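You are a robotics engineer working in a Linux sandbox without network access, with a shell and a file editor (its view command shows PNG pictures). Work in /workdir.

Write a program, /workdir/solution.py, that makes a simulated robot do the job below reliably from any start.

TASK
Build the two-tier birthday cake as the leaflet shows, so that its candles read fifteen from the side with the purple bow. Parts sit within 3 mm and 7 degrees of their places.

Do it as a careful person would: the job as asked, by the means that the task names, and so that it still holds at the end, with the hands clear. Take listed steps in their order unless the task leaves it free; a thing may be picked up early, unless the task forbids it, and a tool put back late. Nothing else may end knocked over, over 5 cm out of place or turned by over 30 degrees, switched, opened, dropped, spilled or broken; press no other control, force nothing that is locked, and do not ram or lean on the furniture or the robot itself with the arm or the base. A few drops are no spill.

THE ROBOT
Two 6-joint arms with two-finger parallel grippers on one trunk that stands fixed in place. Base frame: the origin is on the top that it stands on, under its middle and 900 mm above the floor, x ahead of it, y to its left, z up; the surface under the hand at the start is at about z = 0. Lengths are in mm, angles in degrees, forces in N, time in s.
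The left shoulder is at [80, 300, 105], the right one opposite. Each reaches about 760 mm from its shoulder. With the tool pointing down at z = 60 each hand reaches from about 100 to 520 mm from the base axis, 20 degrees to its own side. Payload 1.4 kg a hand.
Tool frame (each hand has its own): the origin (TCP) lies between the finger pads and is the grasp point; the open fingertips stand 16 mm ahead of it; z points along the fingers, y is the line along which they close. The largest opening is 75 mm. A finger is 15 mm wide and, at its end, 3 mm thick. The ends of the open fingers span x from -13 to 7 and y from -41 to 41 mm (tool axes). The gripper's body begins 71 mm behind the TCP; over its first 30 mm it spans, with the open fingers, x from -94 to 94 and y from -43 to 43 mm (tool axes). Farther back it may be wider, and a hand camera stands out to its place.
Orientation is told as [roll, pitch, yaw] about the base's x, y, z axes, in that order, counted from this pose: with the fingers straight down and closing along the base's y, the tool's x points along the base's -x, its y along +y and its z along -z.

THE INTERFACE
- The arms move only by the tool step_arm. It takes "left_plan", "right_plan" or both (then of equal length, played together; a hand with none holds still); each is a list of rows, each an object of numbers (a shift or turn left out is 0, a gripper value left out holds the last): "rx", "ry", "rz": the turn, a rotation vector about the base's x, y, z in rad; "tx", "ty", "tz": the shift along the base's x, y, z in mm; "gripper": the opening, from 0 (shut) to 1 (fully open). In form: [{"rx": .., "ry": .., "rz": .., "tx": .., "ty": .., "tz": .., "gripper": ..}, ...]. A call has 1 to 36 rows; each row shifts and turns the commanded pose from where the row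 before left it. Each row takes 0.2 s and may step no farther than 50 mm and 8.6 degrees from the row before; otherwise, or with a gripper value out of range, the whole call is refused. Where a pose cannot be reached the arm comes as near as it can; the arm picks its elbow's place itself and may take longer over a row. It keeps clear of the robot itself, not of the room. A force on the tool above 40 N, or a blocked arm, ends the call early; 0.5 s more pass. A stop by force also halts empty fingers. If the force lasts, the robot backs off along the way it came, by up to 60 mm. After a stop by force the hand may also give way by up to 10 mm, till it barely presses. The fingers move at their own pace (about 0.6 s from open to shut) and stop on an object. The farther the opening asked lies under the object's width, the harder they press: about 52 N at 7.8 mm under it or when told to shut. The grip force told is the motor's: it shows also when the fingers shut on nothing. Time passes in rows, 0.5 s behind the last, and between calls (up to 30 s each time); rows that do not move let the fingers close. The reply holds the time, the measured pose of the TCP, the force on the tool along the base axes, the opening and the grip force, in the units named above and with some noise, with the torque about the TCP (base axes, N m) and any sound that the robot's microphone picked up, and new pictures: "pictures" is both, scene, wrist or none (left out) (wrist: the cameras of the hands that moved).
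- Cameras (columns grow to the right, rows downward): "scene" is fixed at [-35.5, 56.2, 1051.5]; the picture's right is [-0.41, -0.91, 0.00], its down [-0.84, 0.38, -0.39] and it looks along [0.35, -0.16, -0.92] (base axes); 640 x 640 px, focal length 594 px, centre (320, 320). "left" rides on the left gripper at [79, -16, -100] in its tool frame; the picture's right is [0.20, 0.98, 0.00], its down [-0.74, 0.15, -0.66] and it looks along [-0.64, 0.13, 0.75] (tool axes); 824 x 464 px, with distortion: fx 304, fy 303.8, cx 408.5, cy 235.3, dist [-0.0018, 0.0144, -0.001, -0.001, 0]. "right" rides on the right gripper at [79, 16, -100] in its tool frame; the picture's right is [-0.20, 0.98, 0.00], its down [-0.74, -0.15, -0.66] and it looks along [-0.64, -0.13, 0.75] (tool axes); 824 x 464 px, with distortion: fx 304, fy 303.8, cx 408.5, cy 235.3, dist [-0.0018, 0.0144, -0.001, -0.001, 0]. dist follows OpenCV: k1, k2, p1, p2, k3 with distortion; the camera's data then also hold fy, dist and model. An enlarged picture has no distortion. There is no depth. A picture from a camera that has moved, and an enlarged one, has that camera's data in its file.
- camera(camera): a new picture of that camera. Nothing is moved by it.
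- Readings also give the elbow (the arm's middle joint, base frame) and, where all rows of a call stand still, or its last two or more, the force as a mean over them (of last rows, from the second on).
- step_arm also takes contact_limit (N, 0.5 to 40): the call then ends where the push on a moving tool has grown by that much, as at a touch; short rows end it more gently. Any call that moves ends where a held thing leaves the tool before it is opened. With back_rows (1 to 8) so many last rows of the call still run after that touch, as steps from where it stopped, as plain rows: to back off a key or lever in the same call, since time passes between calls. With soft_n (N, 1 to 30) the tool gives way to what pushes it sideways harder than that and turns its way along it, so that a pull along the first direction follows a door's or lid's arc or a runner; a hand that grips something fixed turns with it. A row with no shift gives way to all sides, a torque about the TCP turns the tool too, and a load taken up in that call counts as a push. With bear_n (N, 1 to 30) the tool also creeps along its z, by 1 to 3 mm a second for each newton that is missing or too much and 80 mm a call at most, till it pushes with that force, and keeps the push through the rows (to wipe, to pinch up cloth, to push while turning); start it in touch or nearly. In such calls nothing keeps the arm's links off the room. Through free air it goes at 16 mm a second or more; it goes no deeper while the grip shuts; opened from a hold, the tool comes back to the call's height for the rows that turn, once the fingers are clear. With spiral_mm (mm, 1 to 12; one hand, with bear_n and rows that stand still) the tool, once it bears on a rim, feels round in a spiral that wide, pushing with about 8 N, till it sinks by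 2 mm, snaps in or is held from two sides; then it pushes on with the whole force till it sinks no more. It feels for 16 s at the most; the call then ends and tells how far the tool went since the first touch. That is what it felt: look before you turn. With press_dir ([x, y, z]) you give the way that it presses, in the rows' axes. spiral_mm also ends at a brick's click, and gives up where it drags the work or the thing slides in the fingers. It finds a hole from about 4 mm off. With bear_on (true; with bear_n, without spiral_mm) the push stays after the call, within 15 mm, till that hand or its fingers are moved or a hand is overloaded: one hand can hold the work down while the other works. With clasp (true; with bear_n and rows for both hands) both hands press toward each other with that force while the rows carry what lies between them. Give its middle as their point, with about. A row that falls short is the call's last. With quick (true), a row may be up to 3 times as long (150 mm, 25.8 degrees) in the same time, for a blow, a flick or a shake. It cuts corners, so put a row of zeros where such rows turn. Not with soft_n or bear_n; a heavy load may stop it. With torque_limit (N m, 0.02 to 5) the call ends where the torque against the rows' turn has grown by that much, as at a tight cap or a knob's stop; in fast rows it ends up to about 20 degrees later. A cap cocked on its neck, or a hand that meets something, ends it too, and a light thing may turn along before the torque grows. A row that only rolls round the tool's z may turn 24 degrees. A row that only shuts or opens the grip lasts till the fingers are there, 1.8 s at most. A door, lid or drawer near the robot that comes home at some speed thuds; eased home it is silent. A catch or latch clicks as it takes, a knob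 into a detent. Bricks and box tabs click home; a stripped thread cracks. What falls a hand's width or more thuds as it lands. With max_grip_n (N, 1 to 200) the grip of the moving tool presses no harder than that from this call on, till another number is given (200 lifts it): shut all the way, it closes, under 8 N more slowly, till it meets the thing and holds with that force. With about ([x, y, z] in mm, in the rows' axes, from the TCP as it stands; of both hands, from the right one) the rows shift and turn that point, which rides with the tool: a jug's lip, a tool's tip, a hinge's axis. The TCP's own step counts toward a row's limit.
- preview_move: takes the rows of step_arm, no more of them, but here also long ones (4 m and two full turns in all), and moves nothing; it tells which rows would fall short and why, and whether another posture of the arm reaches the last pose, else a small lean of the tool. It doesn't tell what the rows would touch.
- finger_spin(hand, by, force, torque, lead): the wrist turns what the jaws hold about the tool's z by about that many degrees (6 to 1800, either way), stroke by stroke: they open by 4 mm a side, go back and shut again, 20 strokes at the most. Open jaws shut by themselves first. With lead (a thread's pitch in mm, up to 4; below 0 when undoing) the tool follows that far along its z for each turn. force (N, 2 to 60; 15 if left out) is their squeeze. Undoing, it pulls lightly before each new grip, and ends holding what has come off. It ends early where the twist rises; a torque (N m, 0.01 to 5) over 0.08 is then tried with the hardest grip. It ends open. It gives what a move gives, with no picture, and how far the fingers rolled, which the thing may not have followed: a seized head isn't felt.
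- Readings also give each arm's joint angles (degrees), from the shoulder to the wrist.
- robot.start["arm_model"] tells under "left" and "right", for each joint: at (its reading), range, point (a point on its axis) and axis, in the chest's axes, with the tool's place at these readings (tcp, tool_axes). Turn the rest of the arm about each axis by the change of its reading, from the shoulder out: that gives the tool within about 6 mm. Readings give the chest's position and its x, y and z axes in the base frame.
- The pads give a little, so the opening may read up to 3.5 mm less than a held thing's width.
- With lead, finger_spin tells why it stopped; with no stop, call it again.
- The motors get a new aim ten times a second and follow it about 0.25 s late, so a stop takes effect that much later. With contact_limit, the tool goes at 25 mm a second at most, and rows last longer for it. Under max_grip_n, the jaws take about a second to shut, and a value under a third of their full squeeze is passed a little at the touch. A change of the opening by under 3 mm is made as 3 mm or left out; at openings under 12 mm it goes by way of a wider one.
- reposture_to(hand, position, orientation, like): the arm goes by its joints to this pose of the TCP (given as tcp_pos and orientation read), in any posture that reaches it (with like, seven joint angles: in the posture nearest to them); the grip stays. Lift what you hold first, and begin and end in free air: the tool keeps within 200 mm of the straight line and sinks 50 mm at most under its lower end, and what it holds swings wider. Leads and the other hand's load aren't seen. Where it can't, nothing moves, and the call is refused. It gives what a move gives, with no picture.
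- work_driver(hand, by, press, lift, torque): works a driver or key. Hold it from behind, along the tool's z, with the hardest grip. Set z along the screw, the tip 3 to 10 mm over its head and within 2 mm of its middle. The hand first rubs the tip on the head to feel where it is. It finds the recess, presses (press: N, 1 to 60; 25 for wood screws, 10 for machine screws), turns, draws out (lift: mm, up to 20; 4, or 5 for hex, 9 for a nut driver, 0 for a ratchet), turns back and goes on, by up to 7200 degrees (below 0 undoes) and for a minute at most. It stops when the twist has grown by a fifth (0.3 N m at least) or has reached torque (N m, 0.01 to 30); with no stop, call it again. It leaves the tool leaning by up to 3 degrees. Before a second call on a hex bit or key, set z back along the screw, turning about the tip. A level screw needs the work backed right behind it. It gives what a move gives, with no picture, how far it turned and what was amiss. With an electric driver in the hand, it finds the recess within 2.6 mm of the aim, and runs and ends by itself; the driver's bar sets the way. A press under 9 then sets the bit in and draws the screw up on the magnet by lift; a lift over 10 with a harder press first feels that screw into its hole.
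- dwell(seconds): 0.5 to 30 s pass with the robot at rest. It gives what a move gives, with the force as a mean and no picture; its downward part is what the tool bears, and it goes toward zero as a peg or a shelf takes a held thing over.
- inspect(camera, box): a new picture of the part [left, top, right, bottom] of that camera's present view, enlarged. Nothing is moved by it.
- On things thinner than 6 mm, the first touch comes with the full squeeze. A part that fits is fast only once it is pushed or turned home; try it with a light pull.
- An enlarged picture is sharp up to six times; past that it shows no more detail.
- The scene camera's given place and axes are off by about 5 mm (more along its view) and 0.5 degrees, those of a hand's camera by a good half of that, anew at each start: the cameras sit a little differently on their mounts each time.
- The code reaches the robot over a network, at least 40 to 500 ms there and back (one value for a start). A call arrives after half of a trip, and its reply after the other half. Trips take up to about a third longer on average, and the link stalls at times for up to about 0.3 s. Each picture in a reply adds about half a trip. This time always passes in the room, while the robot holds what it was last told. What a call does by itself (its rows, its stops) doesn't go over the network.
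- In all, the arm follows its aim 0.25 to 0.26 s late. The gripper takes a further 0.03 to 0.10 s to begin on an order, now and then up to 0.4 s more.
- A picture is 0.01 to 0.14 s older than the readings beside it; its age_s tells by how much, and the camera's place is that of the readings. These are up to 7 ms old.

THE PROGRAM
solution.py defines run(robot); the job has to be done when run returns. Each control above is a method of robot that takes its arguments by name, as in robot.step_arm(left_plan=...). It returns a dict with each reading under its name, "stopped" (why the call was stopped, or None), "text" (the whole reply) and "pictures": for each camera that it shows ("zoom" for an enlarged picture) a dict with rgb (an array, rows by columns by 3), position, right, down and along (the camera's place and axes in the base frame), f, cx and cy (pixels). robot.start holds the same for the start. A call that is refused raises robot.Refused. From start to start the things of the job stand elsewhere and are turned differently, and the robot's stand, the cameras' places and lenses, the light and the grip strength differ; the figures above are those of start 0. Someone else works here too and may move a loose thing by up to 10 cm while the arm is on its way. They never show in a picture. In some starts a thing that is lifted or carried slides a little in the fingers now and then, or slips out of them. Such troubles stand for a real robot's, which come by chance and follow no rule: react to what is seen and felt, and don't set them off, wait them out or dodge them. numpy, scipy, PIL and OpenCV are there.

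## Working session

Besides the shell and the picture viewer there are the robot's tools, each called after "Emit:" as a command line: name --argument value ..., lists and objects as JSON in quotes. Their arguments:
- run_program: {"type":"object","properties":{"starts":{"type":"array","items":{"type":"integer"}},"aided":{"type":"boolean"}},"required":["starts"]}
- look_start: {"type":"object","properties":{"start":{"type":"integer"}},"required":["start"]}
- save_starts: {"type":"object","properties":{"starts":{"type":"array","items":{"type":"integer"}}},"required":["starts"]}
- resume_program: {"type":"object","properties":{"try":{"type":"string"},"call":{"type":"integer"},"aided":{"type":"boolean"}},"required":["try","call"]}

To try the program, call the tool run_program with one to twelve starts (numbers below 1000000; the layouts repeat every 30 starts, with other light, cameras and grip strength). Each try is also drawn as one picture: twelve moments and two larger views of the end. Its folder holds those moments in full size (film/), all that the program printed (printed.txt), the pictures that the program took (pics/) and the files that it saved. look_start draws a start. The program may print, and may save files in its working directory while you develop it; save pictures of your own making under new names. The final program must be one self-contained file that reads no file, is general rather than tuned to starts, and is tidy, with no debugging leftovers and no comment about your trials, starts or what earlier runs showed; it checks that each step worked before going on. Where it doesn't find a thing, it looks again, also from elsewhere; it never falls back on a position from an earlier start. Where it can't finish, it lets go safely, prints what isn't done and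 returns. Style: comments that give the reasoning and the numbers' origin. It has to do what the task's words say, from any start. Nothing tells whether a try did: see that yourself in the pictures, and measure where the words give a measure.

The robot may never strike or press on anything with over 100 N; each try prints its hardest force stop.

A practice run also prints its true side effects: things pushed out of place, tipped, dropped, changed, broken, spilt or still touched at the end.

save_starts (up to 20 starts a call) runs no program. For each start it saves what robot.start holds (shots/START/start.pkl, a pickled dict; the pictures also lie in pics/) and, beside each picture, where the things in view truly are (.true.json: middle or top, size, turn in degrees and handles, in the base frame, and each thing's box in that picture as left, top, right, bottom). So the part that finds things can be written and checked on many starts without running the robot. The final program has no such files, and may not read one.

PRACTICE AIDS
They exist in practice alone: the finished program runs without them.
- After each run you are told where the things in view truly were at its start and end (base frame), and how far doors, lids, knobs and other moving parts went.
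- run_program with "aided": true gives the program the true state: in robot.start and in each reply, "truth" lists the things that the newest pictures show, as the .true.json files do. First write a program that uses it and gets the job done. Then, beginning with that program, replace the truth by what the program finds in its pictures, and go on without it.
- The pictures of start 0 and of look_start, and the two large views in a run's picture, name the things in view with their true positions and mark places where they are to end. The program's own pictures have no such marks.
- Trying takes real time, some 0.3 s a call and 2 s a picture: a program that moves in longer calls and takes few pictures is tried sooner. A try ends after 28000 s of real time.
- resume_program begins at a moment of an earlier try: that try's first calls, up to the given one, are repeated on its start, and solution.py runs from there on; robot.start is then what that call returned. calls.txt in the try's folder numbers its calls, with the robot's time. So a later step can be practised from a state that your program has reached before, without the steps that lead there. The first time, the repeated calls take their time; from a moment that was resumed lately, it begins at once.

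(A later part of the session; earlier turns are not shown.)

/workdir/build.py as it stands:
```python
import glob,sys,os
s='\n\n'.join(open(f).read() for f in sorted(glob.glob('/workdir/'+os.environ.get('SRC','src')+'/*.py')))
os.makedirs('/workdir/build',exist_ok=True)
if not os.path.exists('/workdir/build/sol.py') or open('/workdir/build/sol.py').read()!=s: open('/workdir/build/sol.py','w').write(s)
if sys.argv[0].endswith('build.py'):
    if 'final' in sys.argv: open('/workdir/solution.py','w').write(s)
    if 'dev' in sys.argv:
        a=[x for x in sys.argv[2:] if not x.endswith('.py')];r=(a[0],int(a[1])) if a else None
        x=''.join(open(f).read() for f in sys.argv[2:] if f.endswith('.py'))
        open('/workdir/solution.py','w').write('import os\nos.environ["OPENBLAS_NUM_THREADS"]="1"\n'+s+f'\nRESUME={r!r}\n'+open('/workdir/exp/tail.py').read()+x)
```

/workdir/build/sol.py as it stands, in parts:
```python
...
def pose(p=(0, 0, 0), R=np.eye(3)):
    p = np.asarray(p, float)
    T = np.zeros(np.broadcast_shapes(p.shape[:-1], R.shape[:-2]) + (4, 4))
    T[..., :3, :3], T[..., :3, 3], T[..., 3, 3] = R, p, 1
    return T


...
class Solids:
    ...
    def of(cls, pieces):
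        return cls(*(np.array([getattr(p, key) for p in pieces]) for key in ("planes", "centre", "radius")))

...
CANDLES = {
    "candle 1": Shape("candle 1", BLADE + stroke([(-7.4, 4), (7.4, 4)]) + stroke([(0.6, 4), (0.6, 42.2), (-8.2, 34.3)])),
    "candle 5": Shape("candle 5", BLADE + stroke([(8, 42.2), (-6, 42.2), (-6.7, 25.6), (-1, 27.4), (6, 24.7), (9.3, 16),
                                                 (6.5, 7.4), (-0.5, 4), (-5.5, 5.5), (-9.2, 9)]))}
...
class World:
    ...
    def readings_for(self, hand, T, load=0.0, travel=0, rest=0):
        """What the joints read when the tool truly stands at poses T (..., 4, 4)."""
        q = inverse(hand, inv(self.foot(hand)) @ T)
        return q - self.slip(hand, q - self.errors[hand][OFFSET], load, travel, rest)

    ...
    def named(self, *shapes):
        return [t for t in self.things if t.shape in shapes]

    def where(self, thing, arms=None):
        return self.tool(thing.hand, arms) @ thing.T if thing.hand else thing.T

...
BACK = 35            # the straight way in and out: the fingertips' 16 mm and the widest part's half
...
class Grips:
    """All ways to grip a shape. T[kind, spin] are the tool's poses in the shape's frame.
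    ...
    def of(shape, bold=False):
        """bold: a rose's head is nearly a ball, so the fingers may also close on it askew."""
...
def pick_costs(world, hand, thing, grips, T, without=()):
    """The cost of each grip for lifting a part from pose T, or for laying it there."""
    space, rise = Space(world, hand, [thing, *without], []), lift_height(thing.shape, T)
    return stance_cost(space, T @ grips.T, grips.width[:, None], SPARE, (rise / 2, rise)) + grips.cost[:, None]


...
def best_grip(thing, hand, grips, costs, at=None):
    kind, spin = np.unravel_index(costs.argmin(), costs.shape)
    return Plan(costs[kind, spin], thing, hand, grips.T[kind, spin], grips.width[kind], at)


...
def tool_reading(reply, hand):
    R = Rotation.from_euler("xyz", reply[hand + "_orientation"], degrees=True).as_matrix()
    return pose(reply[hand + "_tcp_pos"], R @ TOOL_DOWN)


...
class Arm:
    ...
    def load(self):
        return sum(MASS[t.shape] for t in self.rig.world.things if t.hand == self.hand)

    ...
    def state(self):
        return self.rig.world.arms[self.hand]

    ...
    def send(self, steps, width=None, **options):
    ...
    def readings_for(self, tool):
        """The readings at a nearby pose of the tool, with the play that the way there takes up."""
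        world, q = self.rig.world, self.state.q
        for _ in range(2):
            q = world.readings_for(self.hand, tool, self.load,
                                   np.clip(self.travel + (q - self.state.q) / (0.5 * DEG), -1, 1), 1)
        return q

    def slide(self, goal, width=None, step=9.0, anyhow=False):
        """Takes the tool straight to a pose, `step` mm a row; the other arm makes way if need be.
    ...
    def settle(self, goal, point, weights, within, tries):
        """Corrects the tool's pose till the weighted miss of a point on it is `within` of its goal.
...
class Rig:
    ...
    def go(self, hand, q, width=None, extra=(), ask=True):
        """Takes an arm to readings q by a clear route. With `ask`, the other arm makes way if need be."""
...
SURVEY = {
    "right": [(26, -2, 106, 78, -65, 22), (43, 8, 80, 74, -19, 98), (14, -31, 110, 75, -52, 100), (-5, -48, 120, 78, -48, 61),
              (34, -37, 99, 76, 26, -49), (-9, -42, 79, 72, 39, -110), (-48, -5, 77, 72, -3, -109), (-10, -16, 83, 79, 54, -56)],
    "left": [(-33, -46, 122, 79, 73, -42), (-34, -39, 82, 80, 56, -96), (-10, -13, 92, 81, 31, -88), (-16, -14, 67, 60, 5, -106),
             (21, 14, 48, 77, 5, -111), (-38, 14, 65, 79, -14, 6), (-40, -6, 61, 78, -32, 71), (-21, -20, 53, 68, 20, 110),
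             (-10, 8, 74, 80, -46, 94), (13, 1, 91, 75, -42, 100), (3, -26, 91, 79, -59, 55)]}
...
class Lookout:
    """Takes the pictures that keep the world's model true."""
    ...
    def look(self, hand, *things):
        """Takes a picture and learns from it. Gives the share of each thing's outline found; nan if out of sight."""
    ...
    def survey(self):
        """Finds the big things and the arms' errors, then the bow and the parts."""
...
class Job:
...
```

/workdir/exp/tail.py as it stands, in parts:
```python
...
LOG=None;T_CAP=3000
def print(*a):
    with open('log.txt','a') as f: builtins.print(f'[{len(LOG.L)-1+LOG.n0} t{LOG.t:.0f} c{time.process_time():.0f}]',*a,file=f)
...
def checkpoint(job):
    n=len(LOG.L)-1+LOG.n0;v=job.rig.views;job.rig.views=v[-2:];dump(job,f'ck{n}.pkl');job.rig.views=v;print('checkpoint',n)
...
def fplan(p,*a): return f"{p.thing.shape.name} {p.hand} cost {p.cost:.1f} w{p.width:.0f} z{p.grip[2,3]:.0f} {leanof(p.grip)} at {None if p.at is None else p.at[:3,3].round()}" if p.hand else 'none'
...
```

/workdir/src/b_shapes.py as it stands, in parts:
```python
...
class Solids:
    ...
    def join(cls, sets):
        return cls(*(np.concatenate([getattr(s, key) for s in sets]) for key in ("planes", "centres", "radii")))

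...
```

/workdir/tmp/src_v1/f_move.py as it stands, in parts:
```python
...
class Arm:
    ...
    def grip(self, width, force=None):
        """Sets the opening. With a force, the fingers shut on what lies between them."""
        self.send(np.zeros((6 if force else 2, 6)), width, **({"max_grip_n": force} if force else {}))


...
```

```bash
cd /workdir && cat > tmp/gs4.py <<'E'
import sys;sys.path.insert(0,'/workdir')
from rp import *
for run in sorted(glob.glob('/workdir/runs/0*')):
    name=run.split('/')[-1]
    if int(name[:3]) not in (14,15,16,17,19,20,21,26,27): continue
    try: L=pickle.load(open(run+'/log.pkl','rb'))
    except Exception as e: continue
    lim=200;w=75;seq=None
    for i,x in enumerate(L):
        n,k,r=x
        if not isinstance(r,dict) or 'right_gripper_width' not in r: continue
        if n=='step_arm' and 'right_plan' in k:
            lim=k.get('max_grip_n',lim)
            g=[round(x['gripper']*75,1) for x in k['right_plan'] if 'gripper' in x]
        else: g=[]
        p=r['right_tcp_pos']
        if seq is None and g and g[-1]<11.5 and 85<p[2]<135 and 280<p[0]<370 and p[1]<-200 and 11.5<w<30:
            T=tool_reading(r,'right');az=np.degrees(np.arctan2(T[1,1],T[0,1]))%180;lean=np.degrees(np.arccos(-T[2,2]))
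            seq=[f'{name[:3]}_{name[9:]:>3} az{az:4.0f} ln{lean:3.0f} w0 {w:4.1f} a{g[-1]:4.1f} L{lim:<3}'];n_=0
        elif seq and (g and g[-1]>12 or len(seq)>8): break
        if seq: seq.append(f"{r['right_gripper_width']}/{r['right_finger_force']:.0f}{'!' if r['stopped'] else ''}")
        w=r['right_gripper_width']
    if seq: print(' '.join(seq))
E
python3 tmp/gs4.py | sort -k2,3 | cut -c1-120; grep -n "BOARDS *=" -B8 -A10 src/b_shapes.py | cut -c1-170
```

```text
026_ 30 az 124 ln 30 w0 16.9 a 8.5 L5   11.2/6 10.7/3 9.1/21 9.4/33 9.6/4! 9.4/3! 9.1/0 9.1/0
026_ 35 az 109 ln 10 w0 14.8 a 8.5 L5   11.5/4 9.4/5 9.4/6 9.4/5 9.4/4 9.4/4 9.4/4 9.4/4
014_ 53 az  45 ln 69 w0 25.8 a 8.0 L9.5 9.2/23 8.3/0!
014_ 55 az  50 ln 50 w0 26.2 a 8.0 L200 9.0/9 9.0/8 8.8/9 8.8/8 8.8/8 8.8/8 8.8/8 8.8/8
014_ 56 az  48 ln 71 w0 26.4 a 7.5 L7.8 9.4/5 9.4/6 9.4/5 9.4/6 9.4/6 9.4/5 9.4/6 9.2/5
014_ 57 az  38 ln 48 w0 26.2 a 7.0 L200 9.3/14 8.6/12 8.5/11 8.2/10 8.2/10 8.2/10 8.2/10 8.2/10
014_ 58 az  31 ln 53 w0 26.4 a 7.0 L9.5 10.1/7 9.9/6 9.9/5 9.9/5 9.9/6 9.9/5 9.9/6 9.9/6
014_ 59 az  41 ln 72 w0 26.4 a 0.0 L7.8 10.1/20 9.4/5 9.6/6 9.6/5 9.6/6 9.6/6 9.6/6 9.6/6
015_ 60 az  34 ln 30 w0 15.5 a 0.0 L5   10.2/2 10.2/4 10.2/3 10.2/4 10.2/4 10.2/4 10.2/3 10.2/3
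015_ 61 az  40 ln 32 w0 15.4 a 9.8 L200 10.5/16 9.1/45! 10.1/5
015_ 63 az  39 ln 28 w0 26.2 a 0.0 L4   10.9/2 10.9/2 10.9/2 10.9/2 10.9/2 10.9/2 11.2/3 10.9/3
015_ 64 az  40 ln 31 w0 16.0 a 0.0 L5   10.7/4 10.9/5 10.9/4 10.9/4 11.1/6 10.9/5 10.5/3 10.5/2
015_ 65 az  38 ln 27 w0 15.2 a 9.8 L200 10.1/16 11.3/8! 8.5/46!
015_ 66 az  40 ln 33 w0 15.2 a 9.0 L6   10.1/4 10.1/4 10.1/4 10.1/5 10.1/4 10.1/5 10.1/4 10.1/4
016_ 66 az  40 ln 33 w0 15.2 a 8.5 L7.9 10.9/5 10.5/4 10.5/4 10.5/4 10.1/4 10.1/6 9.8/4 9.8/4
015_ 67 az  38 ln 32 w0 25.9 a 0.0 L4   10.8/3 10.8/3 10.8/3 10.8/3 10.8/3 10.8/3 10.8/3 10.8/3
015_ 68 az  40 ln 29 w0 15.7 a 0.0 L5   10.3/4 10.3/4 10.3/4 10.3/4 10.3/5 10.3/4 10.1/3 10.1/3
015_ 69 az  40 ln 31 w0 15.4 a 9.8 L200 10.3/17 13.0/0! 10.5/5
015_ 70 az  39 ln 28 w0 15.2 a 9.0 L6   9.8/3 10.1/4 10.1/4 10.1/4 10.1/4 10.1/4 10.1/4 10.1/4
015_ 71 az  39 ln 29 w0 26.3 a 0.0 L4   11.2/6 10.9/4 10.9/4 10.9/4 10.9/3 10.9/4 10.3/4 10.3/3
016_ 72 az  38 ln 31 w0 15.1 a 8.9 L7   10.1/5 9.9/6 9.9/5 9.9/4 9.9/4 9.9/6 9.9/5 9.9/4
016_ 73 az  47 ln 31 w0 15.5 a 8.5 L7   10.1/3 10.1/4 10.1/4 10.1/4 10.4/5 10.4/5 10.4/5 10.4/5
015_ 74 az  38 ln 28 w0 15.5 a 9.0 L6   10.4/4 10.5/4 10.5/5 10.4/4 10.5/5 10.4/4 10.4/3 10.4/4
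016_ 75 az  37 ln 31 w0 15.8 a 8.3 L6   10.6/3 10.6/4 10.6/4 10.6/3 10.6/4 10.6/4 10.6/4 10.6/5
016_ 76 az  46 ln 31 w0 15.9 a 8.9 L7   10.9/16 10.7/4 10.7/4 10.7/5 9.6/11 9.6/5 9.6/6 9.6/5
016_ 77 az  38 ln 30 w0 15.6 a 8.5 L7   10.5/6 10.2/5 10.2/6 10.2/5 10.2/5 10.2/5 10.2/4 10.2/4
016_ 78 az  42 ln 33 w0 15.3 a 8.5 L7.9 9.9/8 9.7/7 9.7/6 9.7/6 9.7/6 9.7/6 9.7/6 9.7/6
016_ 79 az  39 ln 30 w0 16.0 a 8.3 L6   10.6/3 10.6/3 10.6/4 10.6/4 10.6/4 10.6/4 10.6/4 10.6/4
016_ 80 az  41 ln 31 w0 15.3 a 8.9 L7   10.8/19 10.2/4 10.2/4 10.2/5 9.6/8 9.6/8 9.6/7 9.6/7
016_ 82 az  41 ln 29 w0 15.9 a 8.5 L7.9 11.1/8 10.8/6 10.5/5 9.3/22 9.3/0! 9.3/0
016_ 83 az  44 ln 28 w0 15.8 a 8.3 L6   10.3/4 10.3/5 10.5/5 10.5/6 10.5/5 10.5/6 10.5/5 10.5/5
017_ 85 az 123 ln 29 w0 15.6 a 8.7 L7   10.8/28 10.3/3 9.8/9 9.6/8 9.6/6 9.6/6 9.6/7 9.6/7
017_ 87 az 127 ln 31 w0 16.2 a 8.7 L7   10.8/5 10.3/4 10.0/9 9.7/7 9.7/6 9.7/6 9.7/6 9.7/7
017_ 88 az 144 ln 28 w0 14.8 a 8.7 L7   11.3/4 9.8/4 9.8/5 9.8/6 9.8/5 9.8/5 9.8/5 9.8/5
017_ 89 az  13 ln 32 w0 15.0 a 8.7 L7   9.9/8 9.5/6 9.5/6 9.5/6 9.5/6 9.5/6 9.5/6 9.5/5
017_ 90 az 125 ln 30 w0 17.4 a 8.7 L7   10.1/38 9.9/4 9.7/9 9.5/8 9.5/8 9.5/7 9.5/7 9.5/7
017_ 94 az 129 ln 32 w0 15.3 a 8.7 L7   10.5/37 10.3/3 9.9/8 9.7/7 9.7/7 9.7/7 9.7/7 9.7/7
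017_ 95 az 108 ln  9 w0 14.3 a 8.7 L7   11.2/4 15.4/0 9.0/0!
019_ 96 az  41 ln 33 w0 15.5 a 8.7 L4   10.1/4 10.1/3 10.1/4 10.4/5 9.7/8 9.7/6 9.7/7 9.7/7
019_ 97 az  37 ln 33 w0 15.2 a 8.7 L6   10.1/4 10.1/4 10.1/4 10.3/4 9.7/8 9.7/8 9.5/7 9.5/7
019_ 98 az  40 ln 28 w0 16.1 a 8.7 L6   10.5/4 10.8/4 10.8/4 10.8/5 9.9/6 9.9/6 9.9/6 9.9/6
019_ 99 az  40 ln 31 w0 15.8 a 8.7 L7   10.1/2 10.1/2 10.1/4 10.1/3 9.6/9 9.6/8 9.6/8 9.6/7
027_209 az  10 ln 31 w0 14.6 a 8.5 L6   11.7/6
027_200 az  20 ln 10 w0 16.4 a 8.5 L6   10.3/4 10.3/5 10.4/5 10.4/5 10.4/5 10.4/5 10.4/4 9.7/8
019_101 az  29 ln 30 w0 15.5 a 8.7 L6   10.5/2 10.5/3 10.5/3 10.5/3 10.0/9 9.9/7 9.7/7 9.7/7
021_120 az  33 ln 30 w0 16.0 a10.9 L200 10.3/52 11.1/0!
020_114 az  37 ln 25 w0 15.9 a 0.0 L5   11.2/7 10.8/5 10.7/4 10.7/3 8.8/19 8.1/48 7.4/8 7.5/9
020_117 az  37 ln 28 w0 15.5 a 8.5 L5   10.4/4 10.4/4 10.4/4 10.4/4 10.1/8 9.7/7 9.7/7 9.7/7
021_127 az  37 ln 33 w0 15.5 a10.5 L200 11.5/6 11.2/4 11.2/5 11.2/4 11.2/4 11.2/4 11.2/4 11.2/4
019_100 az  38 ln 28 w0 15.9 a 8.7 L4   10.1/4 10.3/4 10.4/5 10.4/5 10.4/5 10.4/5 10.5/5 10.5/5
019_105 az  38 ln 31 w0 16.4 a 8.7 L6   10.8/2 10.8/3 10.8/2 10.8/2 10.4/9 10.0/7 9.6/6 9.6/6
019_107 az  38 ln 29 w0 15.0 a 8.7 L7   10.4/7 10.1/6 9.9/5 9.9/5 9.9/4 9.9/4 9.9/4 9.9/5
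020_109 az  38 ln 30 w0 16.0 a 8.5 L5   10.8/4 11.0/4 11.0/4 11.0/4 10.1/6 10.1/6 9.9/6 9.9/5
021_125 az  38 ln 27 w0 14.2 a 8.5 L1.5 10.4/4 10.4/3 10.4/4 10.4/4 10.4/5 10.4/5 9.7/7 9.7/7
021_130 az  38 ln 28 w0 14.6 a10.6 L1.5 11.4/4!
019_104 az  39 ln 28 w0 15.6 a 8.7 L4   10.5/4 10.8/6 10.8/5 10.5/4 9.9/6 9.9/6 9.6/6 9.6/6
021_123 az  39 ln 28 w0 16.0 a10.5 L200 10.9/22 9.0/42!
020_110 az  40 ln 30 w0 16.2 a 0.0 L5   11.1/4 11.1/5 11.1/4 11.1/4 10.0/6 9.9/6 9.9/5 9.9/5
020_119 az  40 ln 33 w0 15.7 a 8.5 L5   10.5/4 10.5/4 10.5/4 10.8/4 10.1/8 9.8/7 9.8/6 9.8/6
021_124 az  40 ln 31 w0 16.0 a10.9 L200 8.9/48!
021_126 az  40 ln 33 w0 14.8 a10.6 L1.5 11.5/5 11.5/5 11.5/4 11.5/5 11.5/4 11.5/4 11.5/4 11.5/3
019_102 az  41 ln 32 w0 15.0 a 8.7 L6   10.5/16 10.1/5 10.1/5 10.1/4 9.4/7 9.4/6 9.4/7 9.4/7
020_112 az  41 ln 29 w0 16.6 a 0.0 L5   11.2/4 11.2/4 11.2/3 11.2/3 10.4/6 9.8/9 9.7/7 9.7/7
020_115 az  41 ln 30 w0 15.7 a 8.5 L5   8.6/23 11.3/0!
021_121 az  41 ln 31 w0 13.9 a 8.5 L1.5 11.0/4 11.3/3 11.3/4 11.3/4 11.3/4 11.3/4 10.7/7 10.4/6
020_108 az  42 ln 32 w0 16.5 a 0.0 L5   11.5/4 11.2/4 11.2/4 11.2/4 10.5/7 10.2/5 10.0/8 9.8/8
019_103 az  43 ln 31 w0 15.2 a 8.7 L7   10.1/4 10.1/4 10.1/3 10.1/4 9.7/9 9.4/8 9.4/8 9.4/7
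020_118 az  43 ln 33 w0 16.0 a 0.0 L5   8.8/26 8.0/22 7.2/19 7.2/17 6.8/6 6.8/6
020_113 az  44 ln 28 w0 16.0 a 8.5 L5   10.5/3 10.5/3 10.5/2 10.5/3 9.9/8 9.7/8 9.7/6 9.7/7
019_106 az  46 ln 32 w0 14.5 a 8.7 L6   11.6/5 9.9/19 7.3/52!
020_116 az  48 ln 31 w0 16.0 a 0.0 L5   10.4/3 10.4/3 10.4/2 10.4/3 9.9/7 9.5/8 9.5/7 9.5/6
020_111 az  49 ln 30 w0 15.8 a 8.5 L5   10.5/6 10.4/5 10.4/4 10.4/5 9.9/8 9.9/8 9.9/7 9.7/7
027_183 az  60 ln 29 w0 16.8 a 8.5 L6   11.2/9
027_195 az  97 ln 12 w0 16.0 a 8.5 L6   10.6/4 10.4/4 10.4/4 10.6/5 10.8/6 11.0/6
027_185 az 108 ln 11 w0 15.5 a 8.5 L6   8.8/28
027_198 az 110 ln 14 w0 16.0 a 8.5 L6   10.7/4 10.4/3 10.4/3 10.4/3 10.0/9 9.8/7 9.8/6 9.6/6
027_197 az 127 ln  8 w0 16.4 a 8.5 L6   11.3/4
027_184 az 132 ln 32 w0 15.5 a 8.5 L6   11.2/17
027_187 az 157 ln 31 w0 15.7 a 8.5 L6   9.2/3 9.4/5 9.5/5 9.5/5 9.4/10 9.2/9 9.0/9 5.2/57!
190-BLADE = box((-1.8, 1.8), (-5, 5), (0, CANDLE_PEG))
191-CANDLES = {
192-    "candle 1": Shape("candle 1", BLADE + stroke([(-7.4, 4), (7.4, 4)]) + stroke([(0.6, 4), (0.6, 42.2), (-8.2, 34.3)])),
193-    "candle 5": Shape("candle 5", BLADE + stroke([(8, 42.2), (-6, 42.2), (-6.7, 25.6), (-1, 27.4), (6, 24.7), (9.3, 16),
194-                                                 (6.5, 7.4), (-0.5, 4), (-5.5, 5.5), (-9.2, 9)]))}
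195-
196-PLANK = box((-139.3, 139.3), (-129.3, 129.3), (0, 9), "wood", 0.7)
197-RAIL_HOLES = (-93, -31, 31, 93)
198:BOARDS = {
199-    "left": Shape("trimmings board",
200-                  PLANK + box((-78, -42), (-120, 120), (9, 44)) + box((42, 78), (-120, 120), (9, 36)),
201-                  [Mark(circle(r, z, x, y, n), "wood", rough=0.3)
202-                   for x, z, r, n in ((-60, 43.5, 7.6, 20), (60, 35.4, 3.3, 12)) for y in RAIL_HOLES]),
203-    "right": Shape("tier board", PLANK + box((83, 117), (-112, 17), (10, 30)) + lathe([(10, 5), (30, 5)], None, 100, 85)
204-                   + box((-96, 5), (-77, -63), (10, 30)) + box((-96, 5), (23, 37), (10, 30)))}
205-PAGE = [(96, -210, 3), (96, 210, 3), (-54, 210, 265), (-54, -210, 265)]
206-LEAFLET = Shape("leaflet", [Piece(PAGE + [(-97, y, 0) for y in (-210, 210)])],
207-                [Mark(border(PAGE, 9), "white", False, 1.5)])
208-BOTTLE = Shape("bottle", lathe([(0, 33), (165, 33), (212, 15)]), round_=True)
```

```bash
cd /workdir && cat exp/x8.py | cut -c1-220 | head -50; for r in runs/022* runs/023*; do echo $r; grep -v "  see" $r/log.txt | cut -c1-200 | tail -12; done
```

```text
SURVEY.pop('left')
def wide_grip(lean,roll,inside=7,clear=2.5):
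    R=rot(0,roll*DEG)@rot(1,lean*DEG)@TOOL_DOWN;s=np.sign(roll);f=np.sign(lean)
    e=border([(-1,0,16),(5,0,16),(7,0,4),(8,0,-28),(-40,0,-28),(-12,0,4)],.2)
    g=64.;p=np.array([0,-25*s,66.])
    for _ in range(6):
        hi=(e+(0,s*g/2,0))@R.T+p
        p[0]+=f*(-inside-(f*hi[hi[:,2]<hi[:,2].min()+7,0]).min());p[2]+=62+clear-hi[:,2].min()
        hi=(e+(0,s*g/2,0))@R.T+p;lo=(e-(0,s*g/2,0))@R.T+p
        a=hi[(np.abs(hi[:,0])<5.8)&(hi[:,2]<99)];ga=s*a[:,1]-np.sqrt(5.9**2-a[:,0]**2)
        b=lo[(lo[:,2]<59)&(np.abs(lo[:,0])<50)];gb=-s*b[:,1]-np.sqrt(55.7**2-b[:,0]**2)
        g-=ga.min()+gb.min();p[1]-=s*(ga.min()-gb.min())/2
    return pose(p,R),g,a[ga.argmin()],b[gb.argmin()]

VAR=[(40,7),(30,4),(-50,3),(-60,3),(-65,4),(-30,3)]
def _run(robot):
    s=int(os.getcwd().split('start')[-1]);k=STARTS.index(s);lean,inside=VAR[k%6];us=[[12.5,12.5,11,9.5,12.5],[14.5,14.5,12.5,11,14.5]][k//6]
    Lookout.find_bow=lambda *a:None
    cv=Lookout.cover;Lookout.cover=lambda self,lo,hi,n:cv(self,lo,hi,1) if lo[1]<-600 else None
    fm=Lookout.find_missing;Lookout.find_missing=lambda self,lo,hi:fm(self,(110,-620,lo[2]),(400,-100,hi[2]))
    job=Job(robot);job.eyes.survey();w=job.world;rig=job.rig;sm=w.named(SMALL_CAKE)[0];h='right';arm=job.arms[h]
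    G=[wide_grip(lean,r,inside) for r in (12,-12)];print('VAR',lean,inside,G[0][1:])
    g=Grips([(pose(R=rot(2,a*DEG))@x[0])[None] for x in G for a in ALL_ROUND],[61]*72,[0]*72);width=G[0][1]
    def shot(tag):
        v=rig.picture(h);r=LOG.L[-1][2];t=[t for t in r['truth'] if t['name']=='small pink cake']
        vv=rig.views;rig.views=[];dump(w,f'w{len(LOG.L)-1}.pkl');rig.views=vv
        print('shot',tag,r[h+'_gripper_width'],r[h+'_finger_force'],np.round(r[h+'_tcp_pos']),[(x['centre'],x['tilt'],x['yaw']) for x in t])
    W=np.diag([1,1,1,25,25,25])
    for k,u in enumerate(us):
        w.loosen(sm,(3,3,.3,.2,.2,3))
        if lean<0 or k==0:
            job.eyes.view_from(h,apply(sm.T,SMALL_CAKE.skin),without=[sm],rise=(40,70),distance=(170,240));job.eyes.look(h,sm)
        c=pick_costs(w,h,sm,g,sm.T)+np.where(np.arange(72)//36==k%2,0,3)[:,None]
        p=best_grip(sm,h,g,c);print(fplan(p))
        def tool(b):
            T=sm.T@p.grip;y=unit(T[:3,1]*(1,1,0));o=-T[:3,2];return shifted(T,b*unit(o-y*(o@y)))
        rig.go(h,w.readings_for(h,tool(BACK+5)),75)
        for b in (20,0):
            job.eyes.look(h,sm);arm.slide(tool(b),75);arm.settle(tool(b),np.zeros(3),W,2.5 if b else 1,4)
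        t='';T0=sm.T.copy();start=arm.tool
        shot('free')
        for o in width-u+3.2*np.arange(4,-1,-1):
            try: arm.send(np.zeros((3,6)),o,max_grip_n=200)
            except Setback: t+='!'
            t+=f' {arm.state.width}/{arm.squeeze:.1f}'
        for i in range(2):
            try: arm.send(np.zeros((3,6)))
            except Setback: t+='!'
            t+=f' ({arm.state.width}/{arm.squeeze:.1f})'
runs/022_start120
runs/022_start123
runs/023_start123grep: runs/022_start120/log.txt: No such file or directory
grep: runs/022_start123/log.txt: No such file or directory
grep: runs/023_start123/log.txt: No such file or directory
```

```bash
cd /workdir && cat > tmp/tr1.py <<'E'
import pickle,sys
for s in (197,185,187,184,195,198,200,209,183):
    L=pickle.load(open(f'runs/027_start{s}/log.pkl','rb'));last=None;out=[]
    for i,(n,k,r) in enumerate(L):
        for t in r.get('truth',[]) if r['pictures'] else []:
            if t['name']=='small pink cake':
                key=(tuple(t['size']))
                if key!=last: out.append(f"{i}:{[round(x,1) for x in t['size']]}")
                last=key;tt=t
    print(s,' '.join(out[:10]))
print(tt)
E
python3 tmp/tr1.py; grep -h "stopped" runs/027_start187/calls.txt | head -3; sed -n '559,568p' runs/027_start187/calls.txt | cut -c1-200
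```

```text
197 0:[148.0, 148.0, 102.0]
185 0:[148.0, 148.0, 102.0]
187 0:[148.0, 148.0, 102.0]
184 0:[148.0, 148.0, 102.0]
195 0:[148.0, 148.0, 102.0]
198 0:[148.0, 148.0, 102.0]
200 0:[148.0, 148.0, 102.0]
209 0:[148.0, 148.0, 102.0]
183 0:[148.0, 148.0, 102.0]
{'name': 'small pink cake', 'centre': [201.0, -17.0, 185.0], 'size': [148.0, 148.0, 102.0], 'yaw': 32.0, 'tilt': 0, 'foot_top_z': [134.0, 236.0]}
559 1021.0 s step_arm
560 1021.9 s step_arm
561 1022.9 s step_arm
562 1023.8 s step_arm
563 1024.7 s step_arm
564 1025.6 s step_arm
565 1026.5 s step_arm
566 1026.9 s preview_move
567 1029.0 s step_arm
568 1029.2 s preview_move
```

```bash
cd /workdir && cat > tmp/v1.py <<'E'
import glob,cv2,numpy as np,os
ims=[]
for s,lo in ((197,580),(197,650),(185,660),(185,828),(187,570),(183,700),(183,850),(195,560),(195,640),(198,515),(209,560),(184,760)):
    fs=[f for f in sorted(glob.glob(f'/workdir/runs/027_start{s}/crops/*.jpg')) if int(os.path.basename(f)[:4])>=lo]
    im=cv2.imread(fs[0]) if fs else np.zeros((200,200,3),np.uint8);im=cv2.resize(im,(280,280))
    cv2.putText(im,f'{s} '+(os.path.basename(fs[0])[:-4] if fs else ''),(2,14),0,.45,(0,255,255),1);ims.append(im)
cv2.imwrite('/workdir/tmp/a.png',np.vstack([np.hstack(ims[i:i+4]) for i in (0,4,8)]))
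E
python3 tmp/v1.py
```

```text
(no output)
```

View /workdir/tmp/a.png

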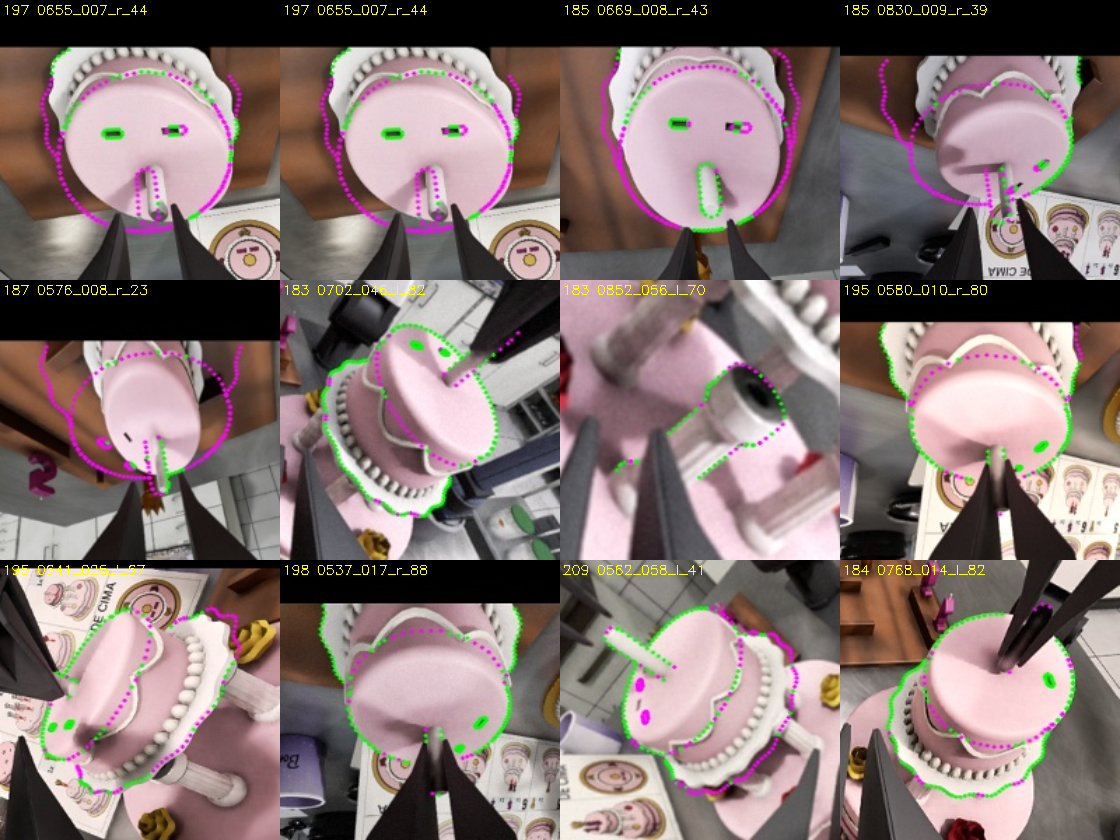

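```bash
cd /workdir && cat > tmp/lat.py <<'E'
import pickle,glob,numpy as np
for run in sorted(glob.glob('runs/027*')+glob.glob('runs/019*')+glob.glob('runs/020*')+glob.glob('runs/021*')):
    try: L=pickle.load(open(run+'/log.pkl','rb'))
    except Exception: continue
    t=[float(l.split()[1]) for l in open(run+'/calls.txt') if l[0].isdigit()];n=[l.split()[3] for l in open(run+'/calls.txt') if l[0].isdigit()]
    d=[t[i]-t[i-1] for i in range(1,len(t)) if n[i]=='preview_move']
    print(run[5:],round(float(np.percentile(d,20)),2) if d else None,end='; ')
print()
for n,k,r in L:
    if n=='preview_move': print({a:(b if len(str(b))<200 else '...') for a,b in r.items()});break
for run in sorted(glob.glob('runs/00*')):
    try: L=pickle.load(open(run+'/log.pkl','rb'))
    except Exception: continue
    x=[x for x in L if x[0] in('camera','inspect')]
    if x: print(run,x[0][0],list(x[0][2].keys()),x[0][2]['text'][:300]);break
E
python3 tmp/lat.py
```

```text
019_start100 3.4; 019_start101 4.2; 019_start102 4.2; 019_start103 4.1; 019_start104 4.6; 019_start105 4.9; 019_start106 4.5; 019_start107 3.3; 019_start96 4.5; 019_start97 4.7; 019_start98 4.0; 019_start99 3.9; 020_start108 3.2; 020_start109 4.3; 020_start110 3.7; 020_start111 3.3; 020_start112 3.7; 020_start113 2.7; 020_start114 2.8; 020_start115 2.8; 020_start116 2.8; 020_start117 3.8; 020_start118 3.0; 020_start119 3.0; 021_start120 3.1; 021_start121 3.3; 021_start123 4.0; 021_start124 3.5; 021_start125 3.7; 021_start126 3.9; 021_start127 3.5; 021_start130 3.7; 027_start181 0.4; 027_start183 0.3; 027_start184 0.4; 027_start185 0.3; 027_start187 0.2; 027_start190 0.1; 027_start195 0.3; 027_start197 0.2; 027_start198 0.3; 027_start200 0.3; 027_start203 0.1; 027_start209 0.1; 
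{'stopped': None, 'text': 'every row is in reach', 'every row is in reach': '', 'truth': '...', 'pictures': {}}
runs/005_start15 camera ['stopped', 'text', 'taken', 'truth', 'pictures'] taken
```

```bash
cd /workdir && cat > exp/y1.py <<'E'

SURVEY.pop('left')
Q=[[(10.9,200,1)],[(8.5,6,1),(None,9.5,1)],[(0,7.9,2)],[(8.5,200,1)]]
def _run(robot):
    Lookout.find_bow=lambda *a:None
    cv=Lookout.cover;Lookout.cover=lambda self,lo,hi,n:cv(self,lo,hi,2) if lo[1]<-600 else None
    fm=Lookout.find_missing;Lookout.find_missing=lambda self,lo,hi:fm(self,(110,-620,lo[2]),(400,-100,hi[2]))
    job=Job(robot);job.eyes.survey();w=job.world;rig=job.rig;h='right';arm=job.arms[h];checkpoint(job)
    c=w.named(CANDLES['candle 5'])[0];g=Grips.of(c.shape)
    p=best_grip(c,h,g,pick_costs(w,h,c,g,c.T)+np.where(g.width==12,0,50)[:,None]);print(fplan(p))
    def tool(b): return c.T@p.grip@pose((0,0,-b))
    rig.go(h,w.readings_for(h,tool(BACK)),26);W=np.diag([1,1,.7,25,25,25])
    for b in (BACK/2,0):
        job.eyes.look(h,c);arm.slide(tool(b),26);arm.settle(tool(b),np.zeros(3),W,1.5,3)
    for k in range(28):
        t=''
        with contextlib.suppress(Setback): arm.send(np.zeros((1,6)),15.5+(k//4)*(k%4!=0 and k%4!=3)*.8,max_grip_n=200)
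        t+=f'{arm.state.width} '
        for ask,most,n in Q[k%4]:
            t+=f" |{'' if ask is None else ask},{most}"
            for i in range(n+1):
                t0=LOG.t
                try: arm.send(np.zeros((1,6)),None if i else ask,**({} if i else dict(max_grip_n=most)))
                except Setback: t+='!'
                t+=f' {arm.state.width}/{arm.squeeze:.1f}'+('' if i else f'@{LOG.t-t0:.1f}')
        print('SHUT',k%4,t)
    arm.send(np.zeros((3,6)),26,max_grip_n=200);arm.slide(tool(BACK));print('end')
E
python3 build.py dev exp/y1.py
```

```text
(no output)
```

Emit:
run_program --starts '[209,190]' --aided true

```text
start 209: the program ran to its end; ended at 205 s after 149 calls; force stops 0; side effects: none; picture: runs/028_start209/film.png
truly, at the start (base frame, mm): large pink cake middle [231.0, -54.0, 40.0], turned 81.0 degrees; white cake pillar middle [538.0, 326.0, 57.0], turned 75.0 degrees; white cake pillar middle [430.0, 174.0, 57.0], turned -131.0 degrees; white cake pillar middle [326.0, 294.0, 57.0], turned -33.0 degrees; red rose pick middle [431.0, 252.0, 32.0], turned 160.0 degrees; yellow rose pick middle [682.0, 149.0, 11.0], turned 29.0 degrees; yellow rose pick middle [271.0, 198.0, 17.0], turned -104.0 degrees; small pink cake middle [335.0, -342.0, 73.0], turned -90.0 degrees; purple one candle middle [190.0, -278.0, 44.0], turned -90.0 degrees; purple five candle middle [190.0, -353.0, 44.0], turned -90.0 degrees; gold crown topper middle [310.0, -470.0, 45.0], turned -12.0 degrees; dark trimmings board middle [418.0, 255.0, 22.0], turned -90.0 degrees; water bottle cap middle [382.0, 412.0, 7.0], turned -90.0 degrees; dark tier board middle [290.0, -363.0, 15.0], turned -90.0 degrees; leaflet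 middle [554.0, -140.0, 133.0], turned -88.0 degrees; purple mug middle [585.0, -483.0, 46.0], turned 30.0 degrees
truly, at the end (base frame, mm): large pink cake middle [231.0, -54.0, 40.0], turned 81.0 degrees; white cake pillar middle [538.0, 326.0, 57.0], turned 75.0 degrees; white cake pillar middle [430.0, 174.0, 57.0], turned -131.0 degrees; white cake pillar middle [270.0, 125.0, 47.0], turned 25.0 degrees; white cake pillar middle [326.0, 294.0, 57.0], turned -33.0 degrees; red rose pick middle [431.0, 252.0, 32.0], turned 160.0 degrees; red rose pick middle [345.0, -7.0, 15.0], turned 153.0 degrees; yellow rose pick middle [682.0, 149.0, 11.0], turned 29.0 degrees; yellow rose pick middle [271.0, 198.0, 17.0], turned -104.0 degrees; small pink cake middle [335.0, -342.0, 73.0], turned -90.0 degrees; purple one candle middle [190.0, -278.0, 44.0], turned -90.0 degrees; purple five candle middle [190.0, -354.0, 44.0], turned -89.0 degrees; gold crown topper middle [310.0, -470.0, 45.0], turned -12.0 degrees; dark tier board middle [290.0, -363.0, 15.0], turned -90.0 degrees; water bottle cap middle [382.0, 412.0, 7.0], turned -90.0 degrees; purple mug middle [585.0, -483.0, 46.0], turned 30.0 degrees
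[149 t205 c24] end | setbacks 0

start 190: the program ran to its end; ended at 220 s after 149 calls; force stops 0; side effects: none; picture: runs/028_start190/film.png
truly, at the start (base frame, mm): large pink cake middle [283.0, -143.0, 40.0], turned -91.0 degrees; white cake pillar middle [322.0, 282.0, 57.0], turned -163.0 degrees; white cake pillar middle [426.0, 272.0, 21.0], turned 6.0 degrees; white cake pillar middle [284.0, 265.0, 20.0], turned -46.0 degrees; white cake pillar middle [388.0, 78.0, 57.0], turned -44.0 degrees; red rose pick middle [571.0, 302.0, 11.0], turned 61.0 degrees; red rose pick middle [317.0, 210.0, 34.0], turned 175.0 degrees; yellow rose pick middle [439.0, 315.0, 15.0], turned -160.0 degrees; small pink cake middle [335.0, -439.0, 73.0], turned -90.0 degrees; purple one candle middle [190.0, -373.0, 44.0], turned -90.0 degrees; purple five candle middle [190.0, -448.0, 44.0], turned -90.0 degrees; gold crown topper middle [163.0, -526.0, 45.0], turned -157.0 degrees; water bottle cap middle [381.0, 315.0, 7.0], turned -87.0 degrees; leaflet middle [548.0, -220.0, 133.0], turned -90.0 degrees; dark trimmings board middle [418.0, 155.0, 22.0], turned -90.0 degrees; dark tier board middle [290.0, -458.0, 15.0], turned -90.0 degrees
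truly, at the end (base frame, mm): large pink cake middle [283.0, -143.0, 40.0], turned -91.0 degrees; white cake pillar middle [284.0, 265.0, 20.0], turned -46.0 degrees; white cake pillar middle [388.0, 78.0, 57.0], turned -44.0 degrees; red rose pick middle [571.0, 302.0, 11.0], turned 61.0 degrees; red rose pick middle [317.0, 210.0, 34.0], turned 175.0 degrees; small pink cake middle [335.0, -439.0, 73.0], turned -90.0 degrees; purple one candle middle [190.0, -373.0, 44.0], turned -90.0 degrees; purple five candle middle [189.0, -448.0, 44.0], turned -91.0 degrees; gold crown topper middle [163.0, -526.0, 45.0], turned -157.0 degrees; dark tier board middle [290.0, -458.0, 15.0], turned -90.0 degrees; wooden cone board middle [468.0, -445.0, -170.0], turned -90.0 degrees; leaflet middle [548.0, -220.0, 133.0], turned -90.0 degrees
[149 t220 c22] end | setbacks 0
```

```bash
cd /workdir; for r in runs/028*; do grep -h SHUT $r/log.txt | cut -d' ' -f5- | sort -s -k1,1; grep -v "  see\|SHUT" $r/log.txt | tail -3 | cut -c1-150; done
```

```text
0 15.0  |10.9,200 11.6/21.8@1.1 11.6/21.3
0 15.4  |10.9,200 11.8/8.1@0.9 11.8/7.9
0 15.4  |10.9,200 11.6/21.9@0.9 11.6/21.7
0 15.4  |10.9,200 11.6/22.4@1.2 11.6/22.6
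0 15.4  |10.9,200 11.6/21.8@0.9 11.6/21.8
0 15.4  |10.9,200 11.6/21.0@0.8 11.6/21.0
0 15.4  |10.9,200 11.6/22.6@1.2 11.6/22.4
1 15.6  |8.5,6 11.6/22.0@1.2 11.6/21.9 |,9.5 11.6/21.8@0.8 11.6/21.6
1 16.7  |8.5,6 11.8/7.0@1.7 11.8/6.6 |,9.5 11.8/7.6@0.8 11.8/6.5
1 17.5  |8.5,6 11.8/7.6@1.1 11.8/7.6 |,9.5 11.8/7.6@0.8 11.8/7.9
1 17.5  |8.5,6 11.8/8.0@1.1 11.8/8.0 |,9.5 11.8/7.9@0.8 11.8/8.1
1 18.4  |8.5,6 11.6/20.9@1.4 11.6/21.3 |,9.5 11.6/21.2@0.8 11.6/21.1
1 19.6  |8.5,6 11.8/7.4@1.9 11.8/7.2 |,9.5 11.8/6.6@0.8 11.8/7.5
1 20.5  |8.5,6 11.8/7.9@1.4 11.8/8.4 |,9.5 11.8/7.8@0.7 11.8/7.7
2 15.6  |0,7.9 11.8/7.4@1.6 11.8/7.0 11.8/7.4
2 15.8  |0,7.9 11.6/20.9@1.2 11.6/21.2 11.6/21.0
2 16.7  |0,7.9 11.6/21.0@1.2 11.6/21.8 11.6/21.6
2 17.9  |0,7.9 11.6/20.7@1.2 11.6/20.8 11.6/20.1
2 18.4  |0,7.9 11.6/21.2@1.4 11.6/21.4 11.6/21.2
2 19.8  |0,7.9 11.8/12.1@1.4 11.8/11.7 11.8/12.1
2 20.7  |0,7.9 11.6/20.8@1.4 11.6/20.5 11.6/20.6
3 15.8  |8.5,200 11.4/27.0@0.9 11.4/27.1
3 15.6  |8.5,200 11.2/35.7@1.2 11.2/36.6
3 15.6  |8.5,200 11.2/30.8@0.8 11.2/31.2
3 15.6  |8.5,200 11.2/36.3@1.2 11.2/36.4
3 15.6  |8.5,200 11.2/36.9@1.2 11.2/37.0
3 15.8  |8.5,200 11.2/35.5@1.4 11.2/35.4
3 15.6  |8.5,200 11.4/27.3@1.9 11.4/27.4
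[33 t90 c21] checkpoint 33
[33 t90 c21] candle 5 right cost 0.3 w12 z42 lean 50 at None
[149 t220 c22] end
0 15.3  |10.9,200 11.4/23.2@0.8 11.4/23.6
0 15.3  |10.9,200 11.7/7.8@0.8 11.7/8.3
0 15.3  |10.9,200 11.7/7.5@0.8 11.7/7.8
0 15.3  |10.9,200 11.7/7.6@0.9 11.7/7.8
0 15.3  |10.9,200 11.7/7.7@0.9 11.7/7.7
0 15.3  |10.9,200 11.7/8.0@0.9 11.7/7.3
0 15.3  |10.9,200 11.7/7.9@0.8 11.7/7.5
1 15.3  |8.5,6 11.4/21.5@1.2 11.4/21.2 |,9.5 11.4/20.9@0.8 11.4/20.3
1 16.9  |8.5,6 11.7/6.4@1.7 11.7/6.5 |,9.5 11.7/6.3@0.7 11.7/6.4
1 16.9  |8.5,6 11.7/6.6@1.7 11.7/6.2 |,9.5 11.7/6.8@0.7 11.7/6.9
1 17.7  |8.5,6 11.7/5.8@1.1 11.7/5.4 |,9.5 11.7/6.0@0.8 11.7/6.0
1 18.7  |8.5,6 11.2/34.4@1.2 11.7/6.7 |,9.5 11.7/6.3@0.8 11.7/6.8
1 19.8  |8.5,6 11.7/6.1@1.4 11.7/6.3 |,9.5 11.7/5.8@0.7 11.7/6.3
1 20.8  |8.5,6 11.4/20.7@1.4 11.4/20.3 |,9.5 11.4/19.8@0.8 11.4/20.4
2 15.3  |0,7.9 11.4/21.4@1.2 11.4/20.9 11.4/20.9
2 15.9  |0,7.9 11.4/19.9@1.2 11.4/19.8 11.4/19.6
2 16.9  |0,7.9 11.7/6.3@1.1 11.7/5.4 11.7/6.1
2 17.7  |0,7.9 11.7/5.9@1.1 11.7/5.3 11.7/5.8
2 18.7  |0,7.9 11.4/20.3@1.3 11.4/19.9 11.4/20.3
2 19.8  |0,7.9 11.7/5.4@1.2 11.7/6.1 11.7/5.8
2 20.5  |0,7.9 11.7/6.9@1.4 11.7/7.1 11.7/7.4
3 15.6  |8.5,200 11.4/24.1@0.8 11.4/23.8
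3 15.6  |8.5,200 11.4/23.6@0.9 11.4/24.3
3 15.9  |8.5,200 11.4/21.2@0.8 11.4/21.7
3 15.9  |8.5,200 11.4/22.0@1.4 11.4/22.2
3 15.6  |8.5,200 11.4/23.7@1.0 11.4/24.4
3 15.9  |8.5,200 11.4/21.6@0.8 11.4/21.6
3 15.9  |8.5,200 11.4/22.2@1.0 11.4/21.9
[31 t79 c23] checkpoint 31
[31 t79 c23] candle 5 right cost 0.2 w12 z44 lean 10 at None
[149 t205 c24] end
```

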